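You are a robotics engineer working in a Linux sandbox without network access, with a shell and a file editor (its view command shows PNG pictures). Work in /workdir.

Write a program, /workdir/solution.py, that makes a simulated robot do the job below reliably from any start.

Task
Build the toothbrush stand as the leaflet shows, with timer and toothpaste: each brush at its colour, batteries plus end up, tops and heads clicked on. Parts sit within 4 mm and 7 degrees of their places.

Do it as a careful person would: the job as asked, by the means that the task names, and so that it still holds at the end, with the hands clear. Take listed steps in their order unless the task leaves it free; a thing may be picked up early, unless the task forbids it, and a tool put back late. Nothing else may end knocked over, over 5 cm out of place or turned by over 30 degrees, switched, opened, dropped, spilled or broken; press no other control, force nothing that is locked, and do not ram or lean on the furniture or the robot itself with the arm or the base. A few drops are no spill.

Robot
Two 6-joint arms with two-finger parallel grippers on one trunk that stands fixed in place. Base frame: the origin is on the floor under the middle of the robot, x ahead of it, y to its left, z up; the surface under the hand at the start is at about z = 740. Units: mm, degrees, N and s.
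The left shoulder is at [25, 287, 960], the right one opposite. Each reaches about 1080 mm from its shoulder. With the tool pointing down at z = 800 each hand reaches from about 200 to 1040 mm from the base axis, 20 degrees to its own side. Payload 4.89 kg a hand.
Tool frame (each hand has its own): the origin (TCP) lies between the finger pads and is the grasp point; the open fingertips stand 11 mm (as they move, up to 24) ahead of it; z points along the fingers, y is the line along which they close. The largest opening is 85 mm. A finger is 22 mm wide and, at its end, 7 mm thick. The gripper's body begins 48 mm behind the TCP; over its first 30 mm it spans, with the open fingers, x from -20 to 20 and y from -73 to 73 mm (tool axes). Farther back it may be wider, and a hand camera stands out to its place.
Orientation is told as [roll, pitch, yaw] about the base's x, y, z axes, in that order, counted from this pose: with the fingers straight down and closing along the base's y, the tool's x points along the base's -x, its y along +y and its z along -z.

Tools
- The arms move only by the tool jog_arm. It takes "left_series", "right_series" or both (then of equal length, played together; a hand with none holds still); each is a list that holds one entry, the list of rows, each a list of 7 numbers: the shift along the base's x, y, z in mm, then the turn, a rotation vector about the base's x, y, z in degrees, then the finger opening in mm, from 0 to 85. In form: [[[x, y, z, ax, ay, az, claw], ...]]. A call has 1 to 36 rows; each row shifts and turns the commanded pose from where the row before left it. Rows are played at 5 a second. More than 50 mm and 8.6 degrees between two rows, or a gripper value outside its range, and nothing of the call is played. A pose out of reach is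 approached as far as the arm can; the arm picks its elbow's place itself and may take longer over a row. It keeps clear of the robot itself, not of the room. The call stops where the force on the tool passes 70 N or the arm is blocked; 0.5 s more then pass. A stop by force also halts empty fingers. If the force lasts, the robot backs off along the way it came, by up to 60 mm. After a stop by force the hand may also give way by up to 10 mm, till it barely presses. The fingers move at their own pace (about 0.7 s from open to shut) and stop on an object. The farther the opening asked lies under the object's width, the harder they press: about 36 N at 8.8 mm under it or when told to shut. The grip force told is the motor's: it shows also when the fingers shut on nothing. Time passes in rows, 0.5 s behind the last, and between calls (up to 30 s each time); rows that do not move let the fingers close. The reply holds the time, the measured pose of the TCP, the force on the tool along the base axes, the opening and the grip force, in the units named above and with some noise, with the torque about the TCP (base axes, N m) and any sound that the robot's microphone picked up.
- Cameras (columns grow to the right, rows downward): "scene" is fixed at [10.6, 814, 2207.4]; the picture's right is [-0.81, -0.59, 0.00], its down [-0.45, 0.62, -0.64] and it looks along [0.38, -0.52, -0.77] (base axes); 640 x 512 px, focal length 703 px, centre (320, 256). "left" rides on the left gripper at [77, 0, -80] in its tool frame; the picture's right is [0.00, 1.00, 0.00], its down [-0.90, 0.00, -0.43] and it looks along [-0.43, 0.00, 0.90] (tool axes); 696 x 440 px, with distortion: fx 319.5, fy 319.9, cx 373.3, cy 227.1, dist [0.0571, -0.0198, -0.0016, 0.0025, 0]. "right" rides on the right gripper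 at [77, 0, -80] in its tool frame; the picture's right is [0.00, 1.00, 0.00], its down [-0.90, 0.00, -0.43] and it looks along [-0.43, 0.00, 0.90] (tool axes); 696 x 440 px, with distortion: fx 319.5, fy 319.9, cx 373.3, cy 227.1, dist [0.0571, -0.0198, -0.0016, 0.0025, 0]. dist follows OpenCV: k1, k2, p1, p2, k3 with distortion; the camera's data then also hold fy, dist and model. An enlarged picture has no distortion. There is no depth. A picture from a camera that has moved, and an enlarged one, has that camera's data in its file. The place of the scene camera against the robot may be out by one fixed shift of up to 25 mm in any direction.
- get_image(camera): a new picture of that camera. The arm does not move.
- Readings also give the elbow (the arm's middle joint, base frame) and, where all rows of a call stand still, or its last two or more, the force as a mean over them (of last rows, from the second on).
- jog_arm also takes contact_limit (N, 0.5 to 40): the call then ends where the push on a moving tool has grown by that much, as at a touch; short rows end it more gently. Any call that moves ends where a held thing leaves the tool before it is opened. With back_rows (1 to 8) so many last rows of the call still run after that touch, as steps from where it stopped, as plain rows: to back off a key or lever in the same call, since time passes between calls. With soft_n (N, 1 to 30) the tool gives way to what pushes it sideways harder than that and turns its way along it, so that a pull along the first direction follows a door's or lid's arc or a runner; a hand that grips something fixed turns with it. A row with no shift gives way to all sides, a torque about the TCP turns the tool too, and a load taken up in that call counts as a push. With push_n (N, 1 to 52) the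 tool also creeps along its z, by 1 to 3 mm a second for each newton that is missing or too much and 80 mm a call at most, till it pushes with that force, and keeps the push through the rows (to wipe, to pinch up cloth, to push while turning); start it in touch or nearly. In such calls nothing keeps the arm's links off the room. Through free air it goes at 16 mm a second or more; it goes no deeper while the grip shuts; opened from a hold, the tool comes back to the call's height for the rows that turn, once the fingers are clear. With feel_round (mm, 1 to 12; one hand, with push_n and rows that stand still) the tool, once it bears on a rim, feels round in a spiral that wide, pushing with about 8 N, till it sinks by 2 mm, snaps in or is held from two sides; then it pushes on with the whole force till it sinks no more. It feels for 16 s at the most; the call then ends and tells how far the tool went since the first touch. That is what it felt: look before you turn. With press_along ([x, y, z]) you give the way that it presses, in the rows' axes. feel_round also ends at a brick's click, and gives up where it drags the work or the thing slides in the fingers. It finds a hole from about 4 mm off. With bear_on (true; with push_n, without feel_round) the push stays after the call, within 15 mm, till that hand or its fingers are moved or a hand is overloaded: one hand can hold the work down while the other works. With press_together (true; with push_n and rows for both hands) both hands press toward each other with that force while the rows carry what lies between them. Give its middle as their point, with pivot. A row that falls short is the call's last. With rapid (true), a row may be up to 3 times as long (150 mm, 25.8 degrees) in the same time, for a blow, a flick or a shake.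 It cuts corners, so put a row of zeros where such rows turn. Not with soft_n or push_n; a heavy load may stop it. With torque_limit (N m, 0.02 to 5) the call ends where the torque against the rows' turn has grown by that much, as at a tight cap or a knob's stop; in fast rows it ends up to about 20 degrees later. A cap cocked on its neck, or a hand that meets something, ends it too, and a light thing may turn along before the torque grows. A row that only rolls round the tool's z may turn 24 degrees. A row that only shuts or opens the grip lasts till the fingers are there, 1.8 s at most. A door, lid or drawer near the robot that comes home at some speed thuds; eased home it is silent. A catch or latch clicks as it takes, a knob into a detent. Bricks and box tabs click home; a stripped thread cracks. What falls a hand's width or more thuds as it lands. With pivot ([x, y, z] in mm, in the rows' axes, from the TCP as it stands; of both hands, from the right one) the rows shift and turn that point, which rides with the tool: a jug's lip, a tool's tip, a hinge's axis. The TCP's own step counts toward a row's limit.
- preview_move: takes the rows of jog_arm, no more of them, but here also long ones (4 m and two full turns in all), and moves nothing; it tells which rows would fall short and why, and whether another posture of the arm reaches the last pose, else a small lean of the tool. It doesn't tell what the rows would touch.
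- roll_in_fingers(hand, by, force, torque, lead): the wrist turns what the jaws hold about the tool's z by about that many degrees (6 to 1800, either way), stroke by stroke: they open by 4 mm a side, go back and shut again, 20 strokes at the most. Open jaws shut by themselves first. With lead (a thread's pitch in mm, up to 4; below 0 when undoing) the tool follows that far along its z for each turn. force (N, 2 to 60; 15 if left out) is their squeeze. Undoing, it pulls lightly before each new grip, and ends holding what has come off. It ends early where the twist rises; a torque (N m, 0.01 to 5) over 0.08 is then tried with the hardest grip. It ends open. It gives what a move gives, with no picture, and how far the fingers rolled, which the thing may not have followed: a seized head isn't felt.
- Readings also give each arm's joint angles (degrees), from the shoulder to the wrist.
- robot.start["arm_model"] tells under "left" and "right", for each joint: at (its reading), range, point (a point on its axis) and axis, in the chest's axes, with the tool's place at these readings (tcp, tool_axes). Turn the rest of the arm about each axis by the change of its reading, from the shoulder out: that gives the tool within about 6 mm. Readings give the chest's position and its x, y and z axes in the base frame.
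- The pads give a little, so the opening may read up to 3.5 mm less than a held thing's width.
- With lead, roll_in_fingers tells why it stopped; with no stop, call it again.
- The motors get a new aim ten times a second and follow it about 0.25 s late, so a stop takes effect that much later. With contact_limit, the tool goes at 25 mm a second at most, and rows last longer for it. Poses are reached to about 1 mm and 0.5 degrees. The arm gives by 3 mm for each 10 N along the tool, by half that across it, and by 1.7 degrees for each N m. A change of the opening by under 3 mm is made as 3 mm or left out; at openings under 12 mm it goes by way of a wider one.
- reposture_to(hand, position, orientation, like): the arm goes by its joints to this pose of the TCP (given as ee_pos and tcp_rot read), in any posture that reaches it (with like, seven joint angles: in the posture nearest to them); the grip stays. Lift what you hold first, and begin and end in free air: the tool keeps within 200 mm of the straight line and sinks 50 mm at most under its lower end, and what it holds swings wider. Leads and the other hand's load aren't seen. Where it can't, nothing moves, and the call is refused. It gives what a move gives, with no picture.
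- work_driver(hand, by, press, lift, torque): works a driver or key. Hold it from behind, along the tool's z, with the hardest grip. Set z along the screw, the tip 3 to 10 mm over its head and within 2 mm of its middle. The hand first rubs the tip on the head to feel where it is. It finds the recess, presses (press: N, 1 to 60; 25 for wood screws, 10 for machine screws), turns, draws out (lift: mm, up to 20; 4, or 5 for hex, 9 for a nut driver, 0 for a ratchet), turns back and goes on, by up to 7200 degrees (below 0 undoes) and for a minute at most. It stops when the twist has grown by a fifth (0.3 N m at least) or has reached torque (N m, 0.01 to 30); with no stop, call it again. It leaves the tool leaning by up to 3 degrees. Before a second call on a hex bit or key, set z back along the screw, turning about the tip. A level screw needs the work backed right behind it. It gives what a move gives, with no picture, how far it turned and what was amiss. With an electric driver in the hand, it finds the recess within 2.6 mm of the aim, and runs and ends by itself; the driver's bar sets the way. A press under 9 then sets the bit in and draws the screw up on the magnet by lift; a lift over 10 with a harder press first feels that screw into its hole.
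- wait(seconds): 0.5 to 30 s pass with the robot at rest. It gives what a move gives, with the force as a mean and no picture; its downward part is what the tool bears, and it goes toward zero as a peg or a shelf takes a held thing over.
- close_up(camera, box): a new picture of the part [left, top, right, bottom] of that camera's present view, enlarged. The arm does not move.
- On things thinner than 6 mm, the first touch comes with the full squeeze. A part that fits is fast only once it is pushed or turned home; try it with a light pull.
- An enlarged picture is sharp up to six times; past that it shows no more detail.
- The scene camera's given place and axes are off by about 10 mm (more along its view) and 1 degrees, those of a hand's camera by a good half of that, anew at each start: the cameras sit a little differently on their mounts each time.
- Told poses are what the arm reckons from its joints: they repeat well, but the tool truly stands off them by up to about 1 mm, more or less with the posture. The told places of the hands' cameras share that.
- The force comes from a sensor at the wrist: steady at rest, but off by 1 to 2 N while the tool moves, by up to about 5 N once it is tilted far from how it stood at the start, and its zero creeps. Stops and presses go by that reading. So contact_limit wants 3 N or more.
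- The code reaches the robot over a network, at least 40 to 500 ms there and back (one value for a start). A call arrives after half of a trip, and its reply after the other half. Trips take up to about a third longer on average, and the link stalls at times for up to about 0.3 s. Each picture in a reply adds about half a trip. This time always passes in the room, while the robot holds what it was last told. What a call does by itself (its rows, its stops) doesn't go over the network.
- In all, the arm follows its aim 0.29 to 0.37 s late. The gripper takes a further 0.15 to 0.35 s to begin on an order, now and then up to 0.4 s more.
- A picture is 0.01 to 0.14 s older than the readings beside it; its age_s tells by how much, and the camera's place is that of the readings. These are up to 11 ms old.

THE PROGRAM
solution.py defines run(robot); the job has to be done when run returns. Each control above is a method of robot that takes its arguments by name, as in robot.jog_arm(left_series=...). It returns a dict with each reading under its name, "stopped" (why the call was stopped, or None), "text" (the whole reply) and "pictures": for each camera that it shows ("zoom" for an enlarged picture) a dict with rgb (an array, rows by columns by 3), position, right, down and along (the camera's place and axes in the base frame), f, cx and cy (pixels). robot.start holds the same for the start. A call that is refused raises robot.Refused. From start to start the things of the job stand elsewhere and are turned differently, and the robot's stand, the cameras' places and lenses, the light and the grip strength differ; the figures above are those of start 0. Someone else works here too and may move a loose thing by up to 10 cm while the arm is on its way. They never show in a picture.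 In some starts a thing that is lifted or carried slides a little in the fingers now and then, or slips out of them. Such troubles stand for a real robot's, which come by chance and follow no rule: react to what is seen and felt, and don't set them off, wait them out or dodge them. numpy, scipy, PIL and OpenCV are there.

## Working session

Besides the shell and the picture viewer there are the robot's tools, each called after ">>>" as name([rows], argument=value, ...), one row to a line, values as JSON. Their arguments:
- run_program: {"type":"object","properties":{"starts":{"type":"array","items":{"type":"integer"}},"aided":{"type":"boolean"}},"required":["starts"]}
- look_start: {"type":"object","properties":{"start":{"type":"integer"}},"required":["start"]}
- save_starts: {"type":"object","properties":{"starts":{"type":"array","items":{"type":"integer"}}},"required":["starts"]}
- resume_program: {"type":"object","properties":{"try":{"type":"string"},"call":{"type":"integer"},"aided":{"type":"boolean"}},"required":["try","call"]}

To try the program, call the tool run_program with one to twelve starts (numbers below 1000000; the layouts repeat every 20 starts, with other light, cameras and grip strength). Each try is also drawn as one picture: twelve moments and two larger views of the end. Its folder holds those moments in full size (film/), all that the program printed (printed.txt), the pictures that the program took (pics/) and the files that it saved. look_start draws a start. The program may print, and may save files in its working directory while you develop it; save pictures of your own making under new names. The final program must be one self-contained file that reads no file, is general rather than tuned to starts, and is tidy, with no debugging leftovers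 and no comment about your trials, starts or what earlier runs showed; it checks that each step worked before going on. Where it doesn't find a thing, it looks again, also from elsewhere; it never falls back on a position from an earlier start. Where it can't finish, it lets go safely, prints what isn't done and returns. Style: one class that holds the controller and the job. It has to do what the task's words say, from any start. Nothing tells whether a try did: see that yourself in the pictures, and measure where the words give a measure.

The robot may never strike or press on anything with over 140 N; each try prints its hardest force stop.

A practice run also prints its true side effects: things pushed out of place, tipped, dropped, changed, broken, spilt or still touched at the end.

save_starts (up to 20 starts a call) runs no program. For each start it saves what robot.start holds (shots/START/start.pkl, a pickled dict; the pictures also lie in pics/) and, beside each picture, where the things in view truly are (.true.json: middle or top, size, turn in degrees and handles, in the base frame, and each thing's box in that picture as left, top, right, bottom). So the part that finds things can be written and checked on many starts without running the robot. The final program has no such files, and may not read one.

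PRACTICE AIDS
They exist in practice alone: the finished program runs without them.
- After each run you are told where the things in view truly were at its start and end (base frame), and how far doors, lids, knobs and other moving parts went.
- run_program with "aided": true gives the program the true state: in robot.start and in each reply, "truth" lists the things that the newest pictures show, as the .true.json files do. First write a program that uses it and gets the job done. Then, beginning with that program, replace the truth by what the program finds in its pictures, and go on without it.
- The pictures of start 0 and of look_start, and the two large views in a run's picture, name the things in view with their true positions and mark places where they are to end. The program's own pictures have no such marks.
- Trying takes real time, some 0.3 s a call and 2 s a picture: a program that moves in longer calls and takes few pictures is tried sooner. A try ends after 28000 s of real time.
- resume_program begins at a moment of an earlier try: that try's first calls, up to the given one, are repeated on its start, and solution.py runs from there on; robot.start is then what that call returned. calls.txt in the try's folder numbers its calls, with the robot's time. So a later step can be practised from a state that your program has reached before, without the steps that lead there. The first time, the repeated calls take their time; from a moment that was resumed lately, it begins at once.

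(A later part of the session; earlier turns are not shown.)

```bash
cd /workdir; cat dev/p3_control.py
```

```text
# ---------------------------------------------------------------- the job

class Trouble(Exception):
    """A step did not work out."""


class NoWay(Trouble):
    """The arm cannot get there."""


class DeadEnd(Exception):
    """The job cannot go on."""


class StandBuilder:
    """Builds the stand step by step. One hand works at a time, while the other is parked."""

    def __init__(self, robot):
        self.robot, self.readings = robot, dict(robot.start)
        self.arms = robot.start["arm_model"]
        self.chest = shift(*robot.start["chest position"])
        self.chest[:3, :3] = np.array(robot.start["chest axes"]).T
        self.cameras = {hand: SimpleNamespace(mount=mount_pose(np.zeros(6)), grey=np.full(3, 130.0)) for hand in HANDS}
        self.hand = "right"
        self.command, self.angles, self.opening = self.tool(), tool_angles(self.tool()), OPEN
        self.held, self.grip, self.width, self.clicked = None, None, None, False
        self.table_outline, self.rack, self.unreached = None, None, {hand: [] for hand in HANDS}
        self.fixtures, self.decoys, self.scenery = np.empty((0, 3)), [], []
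        self.stand = new_thing("stand")
        self.liner = new_thing("liner", host=self.stand, seat=shift(z=6))
        barrels = [new_thing("barrel", colour, self.liner, shift(SLOTS[colour], 0, 4)) for colour in COLOURS]
        batteries = [new_thing("battery", "purple", barrel, shift(z=20)) for barrel in barrels]
        tops = [new_thing("top", barrel.colour, barrel, shift(z=50)) for barrel in barrels]
        heads = [new_thing("head", top.colour, top, shift(z=65)) for top in tops]
        extras = [new_thing("timer", "orange", self.stand, shift(-143, 0, 6)),
                  new_thing("paste", "teal", self.stand, shift(143, 0, 6))]
        self.parts = [self.liner, *barrels, *batteries, *tops, *heads, *extras]

    # ------------------------------------------------------------ the working arm

    def use(self, hand):
        """Makes this the working hand, after parking the other."""
        if hand != self.hand:
            self.travel(PARKED[self.hand])
            self.hand = hand
            self.command, self.angles, self.opening = self.tool(), tool_angles(self.tool()), OPEN

    def tool(self):
        pose = shift(*self.readings[f"{self.hand}_ee_pos"])
        pose[:3, :3] = Rotation.from_euler("xyz", self.readings[f"{self.hand}_tcp_rot"], degrees=True).as_matrix()
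        return pose @ TOOL_DOWN

    def height(self):
        return self.tool()[2, 3]

    def gap(self):
        return self.readings[f"{self.hand}_opening"]

    def follow(self, poses, **options):
        """Leads the tool through the poses, a row each; gives why it was stopped, or None."""
        for first in range(0, len(poses), 36):
            path = [self.command, *poses[first:first + 36]]
            rows = [[*map(float, difference(after, before)), float(self.opening)]
                    for before, after in zip(path, path[1:])]
            reply = self.robot.jog_arm(**{f"{self.hand}_series": [rows]}, **options)
            self.command = path[-1]
            self.take_readings(reply)
            if reply["stopped"]:
                return reply["stopped"]
        return None

    def take_readings(self, reply):
        """Notes a reply, and notices a click, a held part that has gone, or a pose that the arm would not go to."""
        self.readings.update(reply)
        self.clicked |= bool(re.search("heard.*(snap|click)", reply["text"]))
        if reply["stopped"]:
            self.command = self.tool()
        if self.held and self.gap() < self.opening + 0.2 * (self.width - self.opening):
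            self.held.pose, self.held = self.tool() @ self.grip, None
            raise Trouble("it slipped out of the fingers")
        if "out of reach" in reply["text"] and np.abs(difference(self.command, self.tool())).max() > 4:
            self.unreached[self.hand].append(self.command)
            self.command = self.tool()
            raise NoWay(f"the {self.hand} arm does not reach there")

    def run_through(self, poses):
        """Moves through free air along the poses and makes sure that the tool has arrived."""
        stopped = self.follow(poses)
        miss = difference(self.tool(), poses[-1])
        if stopped or np.abs(miss).max() > 5:
            self.command = self.tool()
            raise Trouble(f"the {self.hand} arm did not arrive: {stopped or 'out of reach'}")
        self.command = advance(self.command, 0.3 * miss)

    def rise(self, way):
        self.run_through(straight(self.command, shift(z=way) @ self.command))

    def settle(self, goal, tolerance):
        """Goes to a pose exactly; joints stick over short ways, so each new try takes a short run-up."""
        if np.abs(difference(goal, self.tool())).max() > 2:
            self.travel(np.r_[goal[:3, 3], self.angles + wrap(tool_angles(goal) - self.angles)], goal)
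        for _ in range(5):
            miss = difference(goal, self.tool())
            if np.hypot(*miss[:2]) < tolerance and (self.held is not self.liner or abs(miss[5]) < 0.15):
                return
            self.run_through([advance(goal, share * RUN_UP) for share in (0.6, 1, 0.4, 0)])

    def feel_down(self, heights, force):
        """Lowers the tool through these heights, a row each; tells whether it met this force first."""
        poses = [shift(z=z - self.command[2, 3]) @ self.command for z in heights]
        return bool(self.follow(poses, contact_limit=force))

    def set_opening(self, opening):
        self.opening = min(opening, OPEN)
        self.follow([self.command])

    # ------------------------------------------------------------ keeping clear

    def things(self, *left_out):
        """The things whose places are known, but for those left out and the one in the hand."""
        return [thing for thing in [self.stand, *self.parts]
                if thing.pose is not None and all(thing is not other for other in (self.held, *left_out))]

    def obstacles(self, *left_out):
        return np.vstack([self.fixtures, *map(cloud, self.things(*left_out))])

    def arm_at(self, hand, joints):
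        """The joints' points and axes and the tool's pose at these joint readings."""
        arm, pose, points, axes = self.arms[hand], self.chest, [], []
        for point, axis, change in zip(np.array(arm["point"]), np.array(arm["axis"]), joints - arm["at"]):
            points.append(apply(pose, point))
            axes.append(pose[:3, :3] @ axis)
            pose = pose @ shift(*point) @ turn(*axis * change) @ shift(*-point)
        tool = shift(*arm["tcp"])
        tool[:3, :3] = np.array(arm["tool_axes"]).T
        return np.array(points), np.array(axes), pose @ tool

    def arm_fits(self, hand, aim, obstacles):
        """Whether the arm reaches an aim, with its forearm and wrist clear of the table and the obstacles."""
        if any(np.all(np.abs(difference(pose, tool_pose(aim))) < [25, 25, 25, 8, 8, 8]) for pose in self.unreached[hand]):
            return False
        joints = np.array(self.arms[hand]["at"], float)
        home = self.arm_at(hand, joints)[2]
        start = np.r_[home[:3, 3], tool_angles(home)]
        for share in (0.2, 0.4, 0.6, 0.8, 1, 1, 1, 1):
            points, axes, pose = self.arm_at(hand, joints)
            miss = difference(tool_pose(start + share * (aim - start)), pose)
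            slopes = np.c_[np.radians(np.cross(axes, pose[:3, 3] - points)), axes].T
            joints += np.clip(np.linalg.lstsq(slopes, miss, rcond=1e-4)[0], -60, 60)
        low, high = np.array(self.arms[hand]["range"]).T
        if np.abs(miss).max() > 1 or np.any((low < high) & (np.minimum(joints - low, high - joints) < JOINT_MARGINS)):
            return False
        spots = np.vstack([np.linspace(points[3], points[4], 6), points[5:]])
        gaps = np.linalg.norm(obstacles - spots[:, None], axis=-1).min(1, initial=np.inf)
        return bool(np.all(np.minimum(gaps, spots[:, 2] - TABLE) > ARM_RADII))

    def choose_aim(self, hand, aims, opening, obstacles, sight=None):
        """Of the aims that the arm reaches, the roomiest, with its room; sight is a point to keep in view."""
        rated, boxes = [], hand_boxes(opening)
        for aim in aims:
            pose, near = tool_pose(aim), nearby(obstacles, aim[:3])
            room = min(box_gap(boxes, apply(inverse(pose), near)), underside(pose, boxes[6:]) - TABLE, ROOMY)
            view = 0 if sight is None else line_gap(sight, apply(pose, CAMERA_PLACE), near[near[:, 2] > sight[2]])
            for yaw in (wrap(aim[3]), wrap(aim[3]) - np.copysign(360, wrap(aim[3]))):
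                rated.append((room + 0.1 * min(view, 30) - 0.004 * abs(yaw), room, np.r_[aim[:3], yaw, aim[4]]))
        for _, room, aim in sorted(rated, key=lambda entry: -entry[0]):
            above = np.r_[aim[:2], max(aim[2] + 40, TABLE + 200), aim[3:]]
            if room > 0 and self.arm_fits(hand, aim, obstacles) and self.arm_fits(hand, above, obstacles):
                return room, aim
        return 0.0, None

    def clear_heights(self, aims, margin):
        """For each aim, the lowest height at which the hand and its load keep this margin to everything."""
        bodies, obstacles = [(np.eye(4), hand_boxes(self.opening))], self.obstacles()
        if self.held:
            bodies = [(np.eye(4), hand_boxes(self.width)), (self.grip, bounds(self.held))]
        return np.array([aim[2] + max(lift_to_clear(tool_pose(aim) @ offset, boxes, obstacles, margin)
                                      for offset, boxes in bodies) for aim in aims])

    def has_room(self, aim, margin):
        return self.clear_heights([aim], margin)[0] < aim[2]

    def lowered(self, way):
        """A way that climbs only where it has to, and ends no lower than before."""
        heights = self.clear_heights(way, CLEARANCE)
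        heights[-1] = max(heights[-1], way[-1, 2])
        along = np.r_[0, np.cumsum(np.linalg.norm(np.diff(way, axis=0) * [1, 1, 0, 2, 2], axis=1))]
        heights = (heights - 1.5 * np.maximum(np.abs(along - along[:, None]) - 20, 0)).max(1)
        return np.c_[way[:, :2], heights, way[:, 3:]]

    def hazard(self, way):
        """How much harm a fall of the load could do on a way: more from high up, and near the table's edge."""
        drops = np.maximum(way[1:, 2] - TABLE - np.linalg.norm(self.grip[:3, 3]), 0) + 20
        edges = np.clip([depth_within(self.table_outline, aim) for aim in way[1:]], 20, 300)
        return np.sum(np.linalg.norm(np.diff(way[:, :3], axis=0), axis=1) * drops / edges)

    def ways_to(self, aim):
        """Clear ways to an aim, as rows of aims, the best first: low bends for a load, then ever higher lines."""
        start = np.r_[self.command[:3, 3], self.angles]
        count = int((np.abs(aim - start) / [15, 15, np.inf, 8, 8]).max()) + 2
        way, phase = np.linspace(start, aim, count), np.linspace(0, np.pi, count)[:, None]
        if self.held and count > 3:
            aside = np.array([start[1] - aim[1], aim[0] - start[0], 0, 0, 0])
            bends = [way + aside * (bow * np.sin(phase) + skew * np.sin(2 * phase))
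                     for bow, skew in grid(np.linspace(-0.36, 0.36, 7), [-0.15, 0, 0.15])]
            yield from sorted(map(self.lowered, bends), key=self.hazard)
        heights = self.clear_heights(way, CLEARANCE if count > 3 else 4.0)
        for floor in np.arange(heights[heights > way[:, 2]].max(initial=way[:, 2].min()), 1200.0, 15.0):
            yield np.c_[way[:, :2], np.maximum(way[:, 2], floor), way[:, 3:]]

    def travel(self, aim, end=None):
        """Rises as far as need be, crosses over, and sinks to the aim, or to an exact pose near it."""
        obstacles = self.obstacles()
        way = next((way for way in self.ways_to(aim)
                    if all(self.arm_fits(self.hand, step, obstacles) for step in way[:0:-4])), None)
        if way is None:
            raise NoWay(f"the {self.hand} arm has no clear way")
        steps = np.diff(way, axis=0)
        rows = np.r_[0, np.cumsum(np.maximum(np.linalg.norm(steps[:, :3], axis=1) / (CARRY_SHIFT if self.held else ROW_SHIFT),
                                             np.linalg.norm(steps[:, 3:], axis=1) / ROW_TURN) + 1e-6)]
        poses = straight(self.command, tool_pose(way[0]))
        poses += map(tool_pose, interp1d(rows / rows[-1], way, axis=0)(eased(rows[-1])))
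        poses += straight(poses[-1], tool_pose(aim) if end is None else end)
        try:
            self.run_through(poses)
        finally:
            reached = way[np.argmin(np.linalg.norm(way[:, :2] - self.tool()[:2, 3], axis=1)
                                    + np.abs(wrap(way[:, 3] - tool_angles(self.tool())[0]))), 3:]
            self.angles = reached + wrap(tool_angles(self.tool()) - reached)

    # ------------------------------------------------------------ looking

    def look(self, points=None):
        """A picture from the hand at rest; given points, a close-up around them."""
        self.take_readings(self.robot.wait(seconds=0.5))
        lens, camera = self.robot.start["pictures"][self.hand], self.cameras[self.hand]
        size = np.array(lens["rgb"].shape[1::-1], float)
        box = np.r_[0, 0, size]
        if points is not None:
            pixels = project(make_view(lens, self.tool(), OPEN, camera), points)
            half = size / 2 * np.clip((np.ptp(pixels, axis=0) / size).max() + 0.12, 0.25, 1.0)
            centre = np.clip((pixels.min(0) + pixels.max(0)) / 2, half, size - half)
            box = np.r_[centre - half, centre + half]
        picture = self.robot.close_up(camera=self.hand, box=box.tolist())["pictures"]["zoom"]
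        return make_view(picture, self.tool(), self.gap(), camera)

    def look_at(self, point, distance, angles, points=None):
        """A list with a picture of a point from the roomiest of these yaws and tilts; empty if none will do."""
        aims = [np.r_[point - apply(tool_pose([0, 0, 0, *pair]), CAMERA_PLACE + distance * CAMERA_AXES[:, 2]), pair]
                for pair in angles]
        self.opening = self.opening if self.held else OPEN
        aim = self.choose_aim(self.hand, [aim for aim in aims if self.has_room(aim, 12)], OPEN, self.obstacles())[1]
        if aim is None:
            return []
        try:
            self.travel(aim)
        except NoWay:
            return []
        return [self.look(points)]

    def look_around(self, place, distance, points=None):
        """Pictures of a place from up to three sides."""
        if not self.held:
            self.use(self.hands_for(place)[0])
        sides = [[(0, -25), (45, -25), (-45, -25)], [(-70, 0), (-100, 0), (-40, 0), (110, -50)],
                 [(70, 0), (100, 0), (40, 0), (-110, -50)]]
        return [view for angles in sides
                for view in self.look_at(place, distance, angles, points)
                or self.look_at(place, distance + 100, angles, points)]

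    def scan(self, offset):
        """Pictures of the whole table from high up."""
        views = []
        for hand in HANDS:
            self.use(hand)
            self.opening = OPEN
            for x, y in SURVEY[hand]:
                self.travel(np.array([x + offset, y + offset, TABLE + 325, 0.0, -10.0]))
                views.append(self.look())
        return views

    def calibrate_camera(self, far_views):
        """Measures how the hand's camera sits on its mount, by pictures of the stand from several sides."""
        far_views = [view for view in far_views if view.camera is self.cameras[self.hand]]
        for turned in (0, 15, -15):
            views = [view for along, distance, yaw, tilt in CALIBRATION
                     for view in self.look_at(apply(self.stand.pose, [along, 0, 26]), distance, [(yaw + turned, tilt)])]
            score, pose = search_stand(views[-2:])
            if score > 0.5:
                self.stand.pose = pose
                if calibrate(views + far_views, self.stand) > 0.6:
                    return
            far_views = []
        raise Trouble(f"the {self.hand} camera could not be calibrated on the stand")
```

```bash
cd /workdir; cat dev/p4_job.py
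```

```text
    # ------------------------------------------------------------ finding things

    def survey(self):
        """Finds the stand, calibrates both cameras on it, and then finds everything else."""
        for offset in SCAN_OFFSETS:
            views = self.scan(offset)
            for camera in self.cameras.values():
                camera.grey = table_grey([view for view in views if view.camera is camera])
            score, self.stand.pose = search_stand(views)
            if score > 0.6:
                break
        else:
            raise DeadEnd("the stand was not found")
        self.map_room(views)
        self.calibrate_camera(views)
        close_views = self.look_at_rack(views)
        self.use("left")
        self.calibrate_camera(views)
        self.map_room(views)
        self.search(views + close_views, self.parts, tumbled=False)
        if all(part.pose is not None for part in self.parts):
            self.scenery = views
        with contextlib.suppress(DeadEnd):
            for part in self.parts:
                if part.pose is None:
                    self.seek(part)

    def map_room(self, views):
        """Finds the table's outline and what must be left alone: the leaflet, the boards and the book."""
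        self.table_outline = search_table(views)
        foot = search_leaflet(views, [self.stand, moved(self.liner, search_liner(views)[1])])[1]
        leaflet = apply(foot, grid(np.linspace(0, 300, 21), np.linspace(-220, 220, 31)) @ LEAFLET_AXES)
        boards, books = (search_patches(views, colour, self.table_outline) for colour in ("wood", "red"))
        self.rack = search_rack(views, self.table_outline, None)
        self.fixtures = np.vstack([leaflet, *boards, *books, apply(self.rack, RACK)])
        margin = grid([-12, 12], [-12, 12], [-18, 4])
        self.decoys = [leaflet] + [(book[:, None] + margin).reshape(-1, 3) for book in books]

    def look_at_rack(self, views):
        """Close pictures of the heads, whose colours are too small to tell from high up."""
        self.rack = search_rack(views, self.table_outline, self.rack)
        self.fixtures = np.vstack([self.fixtures, apply(self.rack, RACK)])
        square, centre = wrap(2 * (bearing(self.rack[:3, 0]) + 90)) / 2, apply(self.rack, [0, 0, 25])
        extent = apply(self.rack, grid([-85, 85], [-20, 20], [0, 75]))
        self.use(self.hands_for(centre)[0])
        return [view for side in (-20, 20)
                for view in self.look_at(centre, 265, [(square + side, 10), (square + side / 2, 0)], extent)]

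    def hands_for(self, place):
        """Both hands, the one on that side first."""
        return HANDS if place[1] > self.stand.pose[1, 3] - 60 else HANDS[::-1]

    def search(self, views, wanted, tumbled=True):
        """Looks for these parts in the pictures, once all that known things explain is taken out."""
        erase(views, COLOURS, apply(self.stand.pose, grid([-92, 92], [-42, -22], [5, 26])))
        for decoy in self.decoys:
            erase(views, HUES, decoy)
        for part in wanted:
            part.pose = None
        for thing in self.things():
            explain(views, thing)
        for part in wanted:
            score, pose = search_liner(views) if part is self.liner else search_part(
                views, part, self.things(), rest_poses(part.kind, tumbled), self.table_outline, self.scenery, tumbled)
            if score > FOUND:
                part.pose = pose
                explain(views, part)

    def seek(self, part):
        """Looks for a part that is not where it was: around that place first, then over the whole table."""
        if part.pose is not None:
            place = np.r_[middle(part)[:2], TABLE + 20]
            views = self.look_around(place, 340, place + circle(0, 150)[:, :3])
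            views += self.look_at_rack(views) if part.kind == "head" else []
            doubted = {index: other.pose for index, other in enumerate(self.parts)
                       if other is not part and other is not self.liner and not other.fitted
                       and other.pose is not None and np.linalg.norm(middle(other) - place) < 180
                       and judge(views, moved(other, other.pose), self.things(other, part)) < FOUND}
            self.search(views, [other for index, other in enumerate(self.parts) if other is part or index in doubted])
            for index, pose in doubted.items():
                if self.parts[index].pose is None:
                    self.parts[index].pose = pose
        for offset in SCAN_OFFSETS:
            if part.pose is None:
                views = self.scan(offset)
                views += self.look_at_rack(views) if part.kind == "head" else []
                self.search(views, [other for other in self.parts if other.pose is None])
        if part.pose is None:
            raise DeadEnd(f"{name(part)} was not found")

    def seek_stand(self):
        """Finds the stand anew, and moves with it what has been fitted."""
        views = self.look_around(middle(self.stand), 400)
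        score, pose = search_stand(views)
        stand = moved(self.stand, pose)
        if score > 0.5 and fit_edges(views, stand, [3, 3, 0.5, 0.01, 0.01, 1.5], others=self.things(self.stand)) > 0.4:
            change = stand.pose @ inverse(self.stand.pose)
            for thing in [self.stand, *(part for part in self.parts if part.fitted)]:
                thing.pose = change @ thing.pose

    def confirm(self, part):
        """Measures a standing part from close above, and makes sure that it is still about where it was."""
        view, seen = self.look(cloud(part)), moved(part, part.pose)
        spread = [2.5, 2.5, 0.01, 0.01, 0.01, 0.01 if part.model.is_round else 6]
        for reach in (5.0, 2.0):
            share = fit_edges([view], seen, spread, others=self.things(part), reach=reach)
        if share < 0.45:
            raise Trouble("it is not where it was seen")
        part.pose = seen.pose

    # ------------------------------------------------------------ picking up

    def take(self, part):
        """Gets a part into a hand, upright and held from above."""
        for _ in range(3):
            if lean(part.pose) > 12:
                self.stand_up(part)
        hand, aim, opening = self.plan_grasp(part)
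        self.use(hand)
        self.opening = opening
        self.travel(np.r_[aim[:2], max(TABLE + 155, aim[2] + 70), aim[3:]])
        self.confirm(part)
        hand, aim, opening = self.plan_grasp(part)
        self.use(hand)
        self.grasp(part, aim, opening, part.model.height - part.handling.tips + 8)

    def plan_grasp(self, part):
        """The hand, aim and opening that take a standing part from above, if possible so that it can be fitted."""
        handling, obstacles, plans = part.handling, self.obstacles(part), []
        place = apply(part.pose, [0, 0, handling.tips + fingertip(handling.width)])
        facing = bearing(part.pose[:3, 0]) + (90 if part.kind == "head" else 0)
        choices = [range(0, 360, 15)] if part.model.is_round else [[facing], [facing + 180]]
        for hand, margin in itertools.product(self.hands_for(place), MARGINS):
            for yaws in choices:
                room, aim = self.choose_aim(hand, [np.r_[place, yaw, 0.0] for yaw in yaws], handling.width + margin,
                                            obstacles, middle(part))
                if room > 0.5:
                    merit, there = min(room, 4), self.plan_fit(hand, part, inverse(tool_pose(aim)) @ part.pose)
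                    if there is not None:
                        high = all(self.arm_fits(hand, np.r_[end[:2], CRUISE, end[3:]], obstacles) for end in (aim, there))
                        merit += 6 + 2 * high - 0.001 * abs(there[3] - aim[3])
                    plans.append((merit, hand, aim, handling.width + margin))
            if any(plan[0] > 11 for plan in plans):
                break
        if not plans:
            raise Trouble("there is no room to take it")
        return max(plans, key=lambda plan: plan[0])[1:]

    def grasp(self, part, aim, opening, above):
        """Sinks the last way to the aim with care, shuts the fingers and makes sure of the part's width."""
        self.opening = opening
        self.travel(aim + [0, 0, above, 0, 0])
        self.settle(tool_pose(aim + [0, 0, above, 0, 0]), 0.7)
        view = self.look(cloud(part))
        if fit_edges([view], moved(part, part.pose), [1, 1, 0.5, 0.5, 0.5, 1], others=self.things(part)) < 0.35:
            raise Trouble("it is no longer there")
        if self.feel_down(stairs(aim[2] + above, aim[2], 5.0), 2 * TOUCH):
            raise Trouble("the fingers met something")
        width = width_between(part, tool_pose(aim))
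        self.set_opening(max(0.0, width - part.handling.bite))
        if abs(self.gap() - width) > 3.5:
            message = f"the fingers closed to {self.gap():.0f} mm"
            self.set_opening(opening)
            raise Trouble(message)
        self.held, self.width, self.grip = part, self.gap(), inverse(self.tool()) @ part.pose

    def release(self, margin):
        """Opens the fingers and lifts them clear of the part."""
        part, self.held = self.held, None
        part.pose = self.tool() @ self.grip
        self.set_opening(self.width + margin)
        self.rise(cloud(part)[:, 2].max() + fingertip(self.opening) + 25 - self.height())

    def stand_up(self, part):
        """Takes a toppled part with the hand tilted one way and sets it on its foot with the hand tilted the other.

        Where there is no room for that, it only lays the part down in the open.
        """
        views = self.look_around(middle(part), 240, cloud(part))
        if judge(views, part, self.things(part), free=True) < FOUND:
            raise Trouble("it is not where it was seen")
        for hand, upright in itertools.product(self.hands_for(middle(part)), (True, False)):
            for aim, opening in self.pinches(hand, part, upright, self.obstacles(part)):
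                if self.plan_set_down(hand, part, inverse(tool_pose(aim)) @ part.pose, upright) is not None:
                    self.use(hand)
                    self.grasp(part, aim, opening, 30.0)
                    self.set_down(upright)
                    return
        raise Trouble("there is no room to take it")

    def pinches(self, hand, part, upright, obstacles):
        """Aims and openings with room to pinch a toppled part; if upright, those that allow to stand it up."""
        heading, length = bearing(part.pose[:3, 2]), part.model.height
        ways = [(22, 0, heading + (0 if tilt < 0 else 180), tilt) for tilt in (-45, 45, 35)]
        if not upright:
            ways = [(along, 0, heading + side, tilt) for tilt in (0, -20, -40)
                    for along in (22, length / 2, 10, 0.7 * length) for side in (0, 180)]
            ways += [(length / 2, aside, heading + side, 0) for aside in (0, 7, -7) for side in (90, -90) if length < 60]
        for margin, (along, aside, yaw, tilt) in itertools.product(MARGINS[:2 - upright], ways):
            spot = apply(part.pose, [0, 0, along]) - [0, 0, part.model.rows[0, 1] - 2.5]
            spot[2] = max(spot[2], TABLE + 2.5)
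            width = part.handling.width
            for _ in range(2):
                corner = [11 * np.sign(tilt) + aside, 0, fingertip(width)]
                aim = np.r_[spot - apply(tool_pose([0, 0, 0, yaw, tilt]), corner), yaw, tilt]
                width = width_between(part, tool_pose(aim))
            room, aim = self.choose_aim(hand, [aim], width + margin, obstacles)
            if room > (5 if upright else 1):
                yield aim, width + margin

    def plan_set_down(self, hand, part, grip, upright):
        """The aim that stands or lays a part, held with this grip, on a free spot, or None.

        A toppled part stays near its place. An upright one is put where any hand and grip can go on with it:
        halfway to its goal and turned across it.
        """
        obstacles, last, yaws = self.obstacles(part), middle(part), np.arange(0, 360, 30)
        rest = turn(y=-lean(part.pose)) @ turn(z=-bearing(part.pose[:3, 2])) @ shift(*-part.pose[:3, 3]) @ part.pose
        if not upright:
            rest = shift(z=part.model.rows[0, 1]) @ turn(y=90 + DROOPS.get(part.kind, 0)) @ rest
        elif lean(part.pose) < 12:
            last = (last + self.goal(part)[:3, 3]) / 2
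            yaws = np.array([-120, -90, -60, 60, 90, 120]) + bearing(self.stand.pose[:3, 0]) - bearing(rest[:3, 0])
        spots = [np.r_[last[:2] + step, TABLE] for step in grid(*[np.arange(-300.0, 301, 25)] * 2)]
        spots = np.array([spot for spot in spots if depth_within(self.table_outline, spot) > 70])
        space = np.array([np.linalg.norm(obstacles[:, :2] - spot[:2], axis=1).min() for spot in spots])
        wanted = part.model.rows[:, 1].max() + (60 if upright else 120)
        merit = np.minimum(space, wanted) - 0.15 * np.linalg.norm(spots - last, axis=1)
        for spot in spots[np.argsort(-merit)[:45:3]]:
            rests = [moved(part, shift(*spot) @ turn(z=yaw) @ rest) for yaw in yaws]
            poses = [trial.pose @ inverse(grip) for trial in rests if box_free(trial, obstacles)
                     and (upright or any(self.pinches(hand, trial, True, obstacles)))]
            room, aim = self.choose_aim(hand, [np.r_[pose[:3, 3], tool_angles(pose)] for pose in poses],
                                        width_between(part, part.pose @ inverse(grip)) + MARGINS[0], obstacles)
            if room > 8:
                return aim
        return None

    def set_down(self, upright):
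        """Stands or lays the held part on a free spot of the table and lets go."""
        part = self.held
        part.pose = self.tool() @ self.grip
        aim = self.plan_set_down(self.hand, part, self.grip, upright)
        if aim is None:
            raise Trouble("there is no room to set it down")
        self.travel(aim + [0, 0, 50 if upright else 25, 0, 0])
        if upright and self.measure_grip(self.look(apply(self.tool() @ self.grip, part.model.cloud))):
            pose = self.tool() @ self.grip
            self.settle(self.tool_for(shift(*pose[:2, 3], TABLE + 10) @ turn(z=bearing(pose[:3, 0]))), 3.0)
        self.feel_down(stairs(self.height(), aim[2] - 15, 1.5), TOUCH)
        self.release(MARGINS[0])
        if upright:
            part.pose = shift(*part.pose[:2, 3], TABLE) @ turn(z=bearing(part.pose[:3, 0]))

    # ------------------------------------------------------------ fitting

    def goal(self, part):
        """Where a part belongs, upright, by where its host was last seen."""
        entry = apply(part.host.pose @ part.seat, [0, 0, part.handling.depth])
        return shift(*entry) @ shift(z=-part.handling.depth) @ turn(z=bearing(self.stand.pose[:3, 0]))

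    def tool_for(self, goal):
        """The tool's pose, as near as may be to its present one, that holds the part at a goal."""
        return max((goal @ turn(z=spin) @ inverse(self.grip) for spin in spins(self.held, 1)),
                   key=lambda pose: np.sum(pose[:3, :3] * self.tool()[:3, :3]))

    def plan_fit(self, hand, part, grip):
        """The roomiest aim at which a hand with this grip can let go of a part in its place, or None."""
        handling, goal = part.handling, self.goal(part)
        poses = [shift(z=handling.drop) @ goal @ turn(z=spin) @ inverse(grip) for spin in spins(part, 15)]
        return self.choose_aim(hand, [np.r_[pose[:3, 3], tool_angles(pose)] for pose in poses], handling.width + 10,
                               self.obstacles(part, part.host), apply(goal, [0, 0, handling.depth + 5]))[1]

    def measure_grip(self, view):
        """Measures how the held part sits in the fingers, where it may have slid; tells whether it is seen."""
        part, tool, results = self.held, self.tool(), []
        spin, expected, pads = 0.01 if part.model.is_round else 1.0, tool @ self.grip, tool @ shift(z=12)
        for slide in (0, 2, 5, 8, 12, 16):
            seen = moved(part, shift(z=-slide) @ expected)
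            spread = [2, 1, 2.5, 0.15, 3, spin] if slide else [1.5, 1, 0.5, 0.15, 1, spin]
            share = fit_edges([view], seen, spread, pads, reach=4.0 if slide else 3.0)
            colours = 0.0 if part is self.liner else likeness([view], seen, np.zeros((1, 3)))[0]
            results.append((share + 0.5 * colours - (0.05 + 0.003 * slide) * bool(slide), share, seen.pose))
        _, share, pose = max(results, key=lambda result: result[0])
        if lean(pose @ inverse(expected)) < 2:
            pose = advance(expected, difference(pose, expected) * [1, 1, 1, 0, 0, 1])
        if share > 0.4:
            self.grip = inverse(tool) @ pose
        return share > 0.4

    def measure_both(self, part):
        """Holds the part over its place, and measures it and its host in one picture."""
        handling, host = part.handling, part.host
        aim = self.plan_fit(self.hand, part, self.grip)
        if aim is None:
            raise NoWay("the hand cannot get to its place with this grip")
        hovers = [aim + [0, 0, handling.depth - handling.drop + 30 + 0.5 * handling.tips, 0, 0]]
        if part is self.liner:
            hovers = [np.r_[apply(tool_pose(aim), [0, side * (70 + up / 4), -38 - up]), aim[3:]]
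                      for up in (0, 40, 80, 120) for side in (1, -1)]
        self.travel(next((hover for hover in hovers if self.has_room(hover, 8)), hovers[-1]))
        entry = apply(self.goal(part), circle(handling.depth, 24)[:, :3])
        below_fingers = apply(self.tool() @ self.grip, part.model.cloud[part.model.cloud[:, 2] < handling.tips])
        view = self.look(None if host is self.stand else np.vstack([entry, below_fingers]))
        if not self.measure_grip(view):
            raise Trouble("it is not seen in the fingers")
        if part.colour in COLOURS and likeness([view], moved(part, self.tool() @ self.grip), np.zeros((1, 3)))[0] < 0.2:
            raise Trouble("the part in the fingers has another colour")
        seen = moved(host, host.pose)
        spread = [1.5, 1.5, 0.01, 0.01, 0.01, 0.01] if host.model.is_round else [1.5, 1.5, 0.3, 0.01, 0.01, 0.7]
        if fit_edges([view], seen, spread, others=[moved(part, self.tool() @ self.grip), *self.things(host)]) < 0.45:
            self.seek_stand()
            raise Trouble("its place is not where it was seen")
        host.pose = seen.pose

    def insert(self, part):
        """Lowers the held part into its place by touch, and pushes on where it is tight or has to click."""
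        handling, seated = part.handling, self.tool_for(self.goal(part))
        rim, end = seated[2, 3] + handling.depth, seated[2, 3] + handling.drop
        self.settle(shift(z=handling.depth + 5) @ seated, 0.4)
        self.clicked = False
        self.feel_down(stairs(rim + 5, rim - 4, 1.0) + stairs(rim - 4, end + 6, 1.5 if handling.clicks else 5.0)
                       + stairs(end + 6, end - (0 if handling.drop else 3), 1.5), 2 * TOUCH)
        if self.height() > rim - 3.5:
            raise Trouble("it met the rim")
        if handling.clicks:
            self.feel_down(stairs(self.height(), end - 25, 2.0), FIRM)
        elif self.height() > end + 2.5:
            self.feel_down(stairs(self.height(), end - 10, 1.0), 3 * TOUCH)
        reached = self.height()
        if reached > self.command[2, 3] + 4:
            self.follow(straight(self.command, self.tool()))
        if reached > end + 3.5 and not self.clicked:
            raise Trouble("it did not go in")

    def press_home(self, part):
        """Feels with the fingertips how deep a part sits, and presses it if it is too high or has to click."""
        opening, level = (6.0, 65.0) if part.kind == "top" else (0.0, part.model.height)
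        place = apply(self.goal(part), [0, 0, level + fingertip(opening)])
        aim = self.choose_aim(self.hand, [np.r_[place, self.angles[0] + yaw, 0.0] for yaw in range(0, 360, 30)],
                              opening, self.obstacles(part, part.host))[1]
        if aim is None:
            raise Trouble("there is no room to press it home")
        self.opening = opening
        self.settle(tool_pose(aim + [0, 0, 25, 0, 0]), 1.0)
        touched = self.feel_down(stairs(place[2] + 25, place[2] + 10, 4.0) + stairs(place[2] + 10, place[2] - 6, 1.5), TOUCH)
        if touched and (part.handling.clicks or self.height() > place[2] + 2):
            self.follow([self.command] * 12, push_n=50)
        miss = self.height() - place[2]
        self.follow(straight(self.command, shift(z=55) @ self.command))
        self.command = self.tool()
        if not touched or abs(miss) > 3.5:
            raise Trouble("it does not sit in its place")

    def is_in_place(self, views, part):
        """Whether the pictures show a part in its place; if so, its pose is measured there."""
        seen = moved(part, self.goal(part))
        spread = [1, 1, 0.01, 0.01, 0.01, 0.01 if part.model.is_round else 2]
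        share = fit_edges(views, seen, spread, others=self.things(part))
        miss = difference(seen.pose, self.goal(part))
        if share < 0.45 or np.linalg.norm(miss[:3]) > 3.5 or abs(miss[5]) > 6:
            return False
        part.pose = seen.pose
        return True

    def fit(self, part):
        """Puts the held part in its place, lets go, and checks that it is there."""
        self.measure_both(part)
        self.insert(part)
        self.release(10.0)
        if part.handling.drop or (part.handling.clicks and not self.clicked):
            self.press_home(part)
        if not self.is_in_place([self.look(None if part is self.liner else cloud(part))], part):
            raise Trouble("it is not seen in its place")

    def has_landed_in_place(self, part):
        """Whether a part that got away near its place is in that place after all; it is then pressed home."""
        placed = moved(part, self.goal(part))
        if part.pose is None or np.linalg.norm((middle(part) - middle(placed))[:2]) > 30:
            return False
        if not self.is_in_place(self.look_around(middle(placed), 300, cloud(placed)), part):
            return False
        if part.handling.drop or part.handling.clicks:
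            self.press_home(part)
        return True

    # ------------------------------------------------------------ the whole job

    def place(self, part):
        """Brings a part to its place, trying anew after each trouble."""
        tries_in_hand = 0
        for attempt in range(ATTEMPTS):
            try:
                if self.held and (tries_in_hand >= 2 or lean(self.grip) < 160):
                    self.set_down(lean(self.tool() @ self.grip) < 45)
                if not self.held:
                    if attempt and self.has_landed_in_place(part):
                        break
                    if attempt or part.pose is None:
                        self.seek(part)
                    tries_in_hand = 0
                    self.take(part)
                tries_in_hand += 1
                self.fit(part)
                break
            except Trouble as trouble:
                print(f"{name(part)}: {trouble}")
                tries_in_hand += isinstance(trouble, NoWay)
                self.back_off()
        else:
            raise DeadEnd(f"{name(part)} could not be fitted")
        part.fitted = True

    def back_off(self):
        """Lifts the hand away from whatever stopped it."""
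        with contextlib.suppress(Trouble):
            self.command = self.tool()
            self.rise(min(50.0, max(0.0, TABLE + 280 - self.height())))

    def inspect(self):
        """Looks at the finished stand; marks as not fitted what is not seen in its place."""
        whole = np.vstack([cloud(part) for part in self.parts])
        views = self.look_around(whole.mean(0), 380, whole)
        for part in self.parts:
            if part.kind in ("head", "timer", "paste") and not self.is_in_place(views, part):
                part.fitted = self.has_landed_in_place(part)

    def let_go(self):
        """Puts down what is still held and takes the hand out of the way."""
        with contextlib.suppress(Trouble, self.robot.Refused):
            if self.held:
                self.set_down(lean(self.tool() @ self.grip) < 45)
        with contextlib.suppress(Trouble, self.robot.Refused):
            self.travel(PARKED[self.hand])

    def build(self):
        try:
            if self.table_outline is None:
                self.survey()
            for _ in range(2):
                for part in self.parts:
                    if not part.fitted:
                        self.place(part)
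                self.inspect()
                if all(part.fitted for part in self.parts):
                    break
        except (Trouble, DeadEnd, self.robot.Refused) as trouble:
            print(f"Stopped: {trouble}")
        self.let_go()
        missing = [name(part) for part in self.parts if not part.fitted]
        print(f"Not done: {', '.join(missing)}" if missing else "The stand is complete.")


def run(robot):
    StandBuilder(robot).build()
```

```bash
cd /workdir; cat dev/hooks.py; cat /tmp/h.py
```

```text
# ================= dev hooks (not part of the final program)
import pickle as _pk, time as _tm, base64 as _b64, traceback as _tb, zlib as _zl
np.set_printoptions(precision=2, suppress=True, linewidth=220)
_S = SimpleNamespace(b=None, n=0, calls=0, quiet=False)
_OPT = dict(save_views=True, stop_after=None, state=None, verbose=True)
class _Robot:
    def __init__(s, r): s.r = r; s.start = r.start; s.Refused = r.Refused; s.truth = r.start.get('truth')
    def __getattr__(s, name):
        def call(**kw):
            r = getattr(s.r, name)(**kw); _S.calls += 1
            if r.get('truth'): s.truth = r['truth']
            if name == 'jog_arm' and _OPT['verbose']:
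                h = 'left' if 'left_series' in kw else 'right'; rows = np.array(kw[h + '_series'][0])
                opts = {k: v for k, v in kw.items() if not k.endswith('series')}
                known = ('left_', 'right_', 'chest', 'clock', 'left joints', 'right joints', 'stops so far', 'stopped', 'truth')
                extra = ' | '.join(l for l in r['text'].split('\n') if l.strip() and not l.startswith(known))[:200]
                if opts or r['stopped'] or extra or not rows[:, :6].any() or _OPT['verbose'] > 1:
                    print(f"   #{_S.calls} t{r['clock']} {h[0]} n{len(rows)} d{rows[:, :3].sum(0)} {opts or ''} -> {r[h+'_ee_pos']} {r[h+'_tcp_rot']} F{r[h+'_force']} o{r[h+'_opening']}/{r[h+'_gripper_force']}", extra, (r['stopped'] or '')[:95])
            return r
        return call
def _dump(v): return dict(rgb=v.rgb, f=v.focal, cx=v.centre[0] + .5, cy=v.centre[1] + .5, tcp=v.tool[:3, 3], R=v.tool[:3, :3], opening=v.opening, hand=[h for h in HANDS if _S.b.cameras[h] is v.camera][0])
def _bare(t): return dict(kind=t.kind, colour=t.colour, pose=None if t.pose is None else t.pose.copy())
_fit = fit_edges
def fit_edges(views, thing, spread, pivot=None, others=(), reach=3.0):
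    before = _bare(thing); share = _fit(views, thing, spread, pivot, others, reach)
    import sys; who = sys._getframe(1).f_code.co_name
    if who == 'calibrate' or (who == 'judge' and sys._getframe(2).f_code.co_name != 'stand_up') or (who == 'measure_grip' and spread[2] > 1) or (who == 'confirm' and reach > 2) or not views: return share
    v = views[0]; im = np.ascontiguousarray(v.rgb[..., ::-1]).copy()
    for q in project(v, outline(v, thing, others)[0]): cv2.circle(im, tuple(np.round(q * 16).astype(int)), 9, (255, 0, 255), -1, cv2.LINE_AA, 4)
    tag = f"f{_S.n:03d}_{who}_{thing.kind}_{thing.colour}"; _S.n += 1
    cv2.imwrite(tag + '.jpg', im, [1, 92])
    if _OPT['save_views']: _pk.dump(dict(view=_dump(v), mount=v.camera.mount, grey=v.camera.grey, before=before, after=_bare(thing), spread=spread, pivot=pivot, others=[_bare(o) for o in others], reach=reach), open(tag + '.pkl', 'wb'))
    d = difference(thing.pose, before['pose']); tr = ''
    cand = [t for t in _S.b.robot.truth or [] if thing.kind in t['name'] and (thing.colour not in COLOURS or thing.colour in t['name'])]
    if cand:
        t = min(cand, key=lambda t: np.linalg.norm(middle(thing) - t['centre'])); tr = f"vs truth {middle(thing) - t['centre']} yaw {bearing(thing.pose[:3,0]):.1f}/{t['yaw']} tilt {lean(thing.pose):.1f}/{t['tilt']}"
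    print(f"  {tag} share {share:.2f} moved {d} at {thing.pose[:3,3]} {tr}")
    return share
_cal = calibrate
def calibrate(views, stand):
    q = _cal(views, stand); m = difference(views[0].camera.mount, mount_pose(np.zeros(6)))
    print('  calibrate', len(views), 'q %.2f' % q, 'mount', m, 'stand', stand.pose[:3, 3], '%.2f' % bearing(stand.pose[:3, 0])); return q
def _state(b, full=False):
    return dict(cams={h: vars(c) for h, c in b.cameras.items()}, things=[(t.pose, t.fitted) for t in [b.stand, *b.parts]],
                rest={k: v for k, v in vars(b).items() if k not in ('robot', 'readings', 'arms', 'chest', 'cameras', 'stand', 'liner', 'parts', 'held', 'scenery')}, scenery=[_dump(v) for v in b.scenery] if full else [],
                held=[t is b.held for t in b.parts], arms=b.arms, chest=b.chest, pics={h: b.robot.start['pictures'][h] | dict(rgb=np.zeros((440, 696, 0))) for h in HANDS}, calls=_S.calls, n=_S.n, readings={k: v for k, v in b.readings.items() if k.startswith(HANDS + ('chest', 'clock'))})
def _wrap(name, pre=None, post=None):
    f = getattr(StandBuilder, name)
    def g(s, *a, **k):
        if pre: pre(s, *a, **k)
        r = f(s, *a, **k)
        if post: post(s, r, *a, **k)
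        return r
    setattr(StandBuilder, name, g)
def _pre_take(s, part):
    if _OPT['stop_after'] is not None and [p is part for p in s.parts].index(True) > _OPT['stop_after']: raise SystemExit
    print(f"== take {part.kind} {part.colour} call {_S.calls} t {s.readings['clock']} wall {_tm.time() - _S.t0:.0f}")
    _pk.dump(_state(s), open(f'state_{_S.calls}.pkl', 'wb'))
def _pre_search(s, views, wanted, *a, **k):
    if _OPT['save_views']: _pk.dump(dict(views=[_dump(v) for v in views], state=_state(s, True), wanted=[[p is w for p in s.parts].index(True) for w in wanted], truth=s.robot.start.get('truth'), now=s.robot.truth), open(f'search_{_S.calls}.pkl', 'wb'))
def _post_search(s, r, views, wanted, *a, **k):
    print('  found', '; '.join(f"{p.kind[:4]} {(p.colour or '')[:3]} " + ('NONE' if p.pose is None else f"{middle(p)[0]:.0f},{middle(p)[1]:.0f}" + ('L' if lean(p.pose) > 20 else '')) for p in wanted))
def _post_grip(s, r, view):
    print('  grip', r, apply(s.grip, [0, 0, 0]), 'axis', s.grip[:3, 2] * 57.3, 'x', s.grip[:3, 0] * 57.3, 'colour %.2f' % (likeness([view], moved(s.held, s.tool() @ s.grip), np.zeros((1, 3)))[0] if s.held.colour else 0))
def _post_insert(s, r, part): print('  INSERT', part.kind, part.colour, 'left %.1f' % (s.height() - s.tool_for(s.goal(part))[2, 3] - part.handling.drop), s.clicked)
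_wrap('insert', None, _post_insert)
_wrap('measure_grip', None, _post_grip); _wrap('take', _pre_take); _wrap('search', _pre_search, _post_search)
_place = StandBuilder.place
def _place2(s, part):
    if _OPT.get('only') and [p is part for p in s.parts].index(True) not in _OPT['only']: return True
    return _place(s, part)
StandBuilder.place = _place2
_inspect = StandBuilder.inspect
def _inspect2(s):
    if _OPT.get('only'): raise SystemExit
    _inspect(s)
StandBuilder.inspect = _inspect2
_init = StandBuilder.__init__
def _init2(s, robot):
    st = _OPT['state'] and _pk.loads(_zl.decompress(_b64.b64decode(_OPT['state'])))
    if st: robot.start = {**st['readings'], **robot.start, 'arm_model': st['arms'], 'pictures': {h: p | dict(rgb=np.zeros((440, 696, 3), np.uint8)) for h, p in st['pics'].items()}}
    _init(s, robot); _S.b = s
    if st:
        for h in HANDS: vars(s.cameras[h]).update(st['cams'][h])
        for t, (pose, fitted) in zip([s.stand, *s.parts], st['things']): t.pose, t.fitted = pose, fitted
        vars(s).update(st['rest']); s.held = next((t for t, h in zip(s.parts, st['held']) if h), None); _S.calls, _S.n = st['calls'], st['n']
StandBuilder.__init__ = _init2
_run = run
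def run(robot):
    _S.t0 = _tm.time()
    try: _run(_Robot(robot))
    except SystemExit: print('stopped early')
    except Exception: _tb.print_exc(file=__import__('sys').stdout)
    print('wall', round(_tm.time() - _S.t0), '\n' * 3 + ' ' * 2500)
exec(open('/workdir/dev/offb.py').read().replace("os.path.dirname(os.path.abspath(__file__))","'/workdir/dev'"))
```

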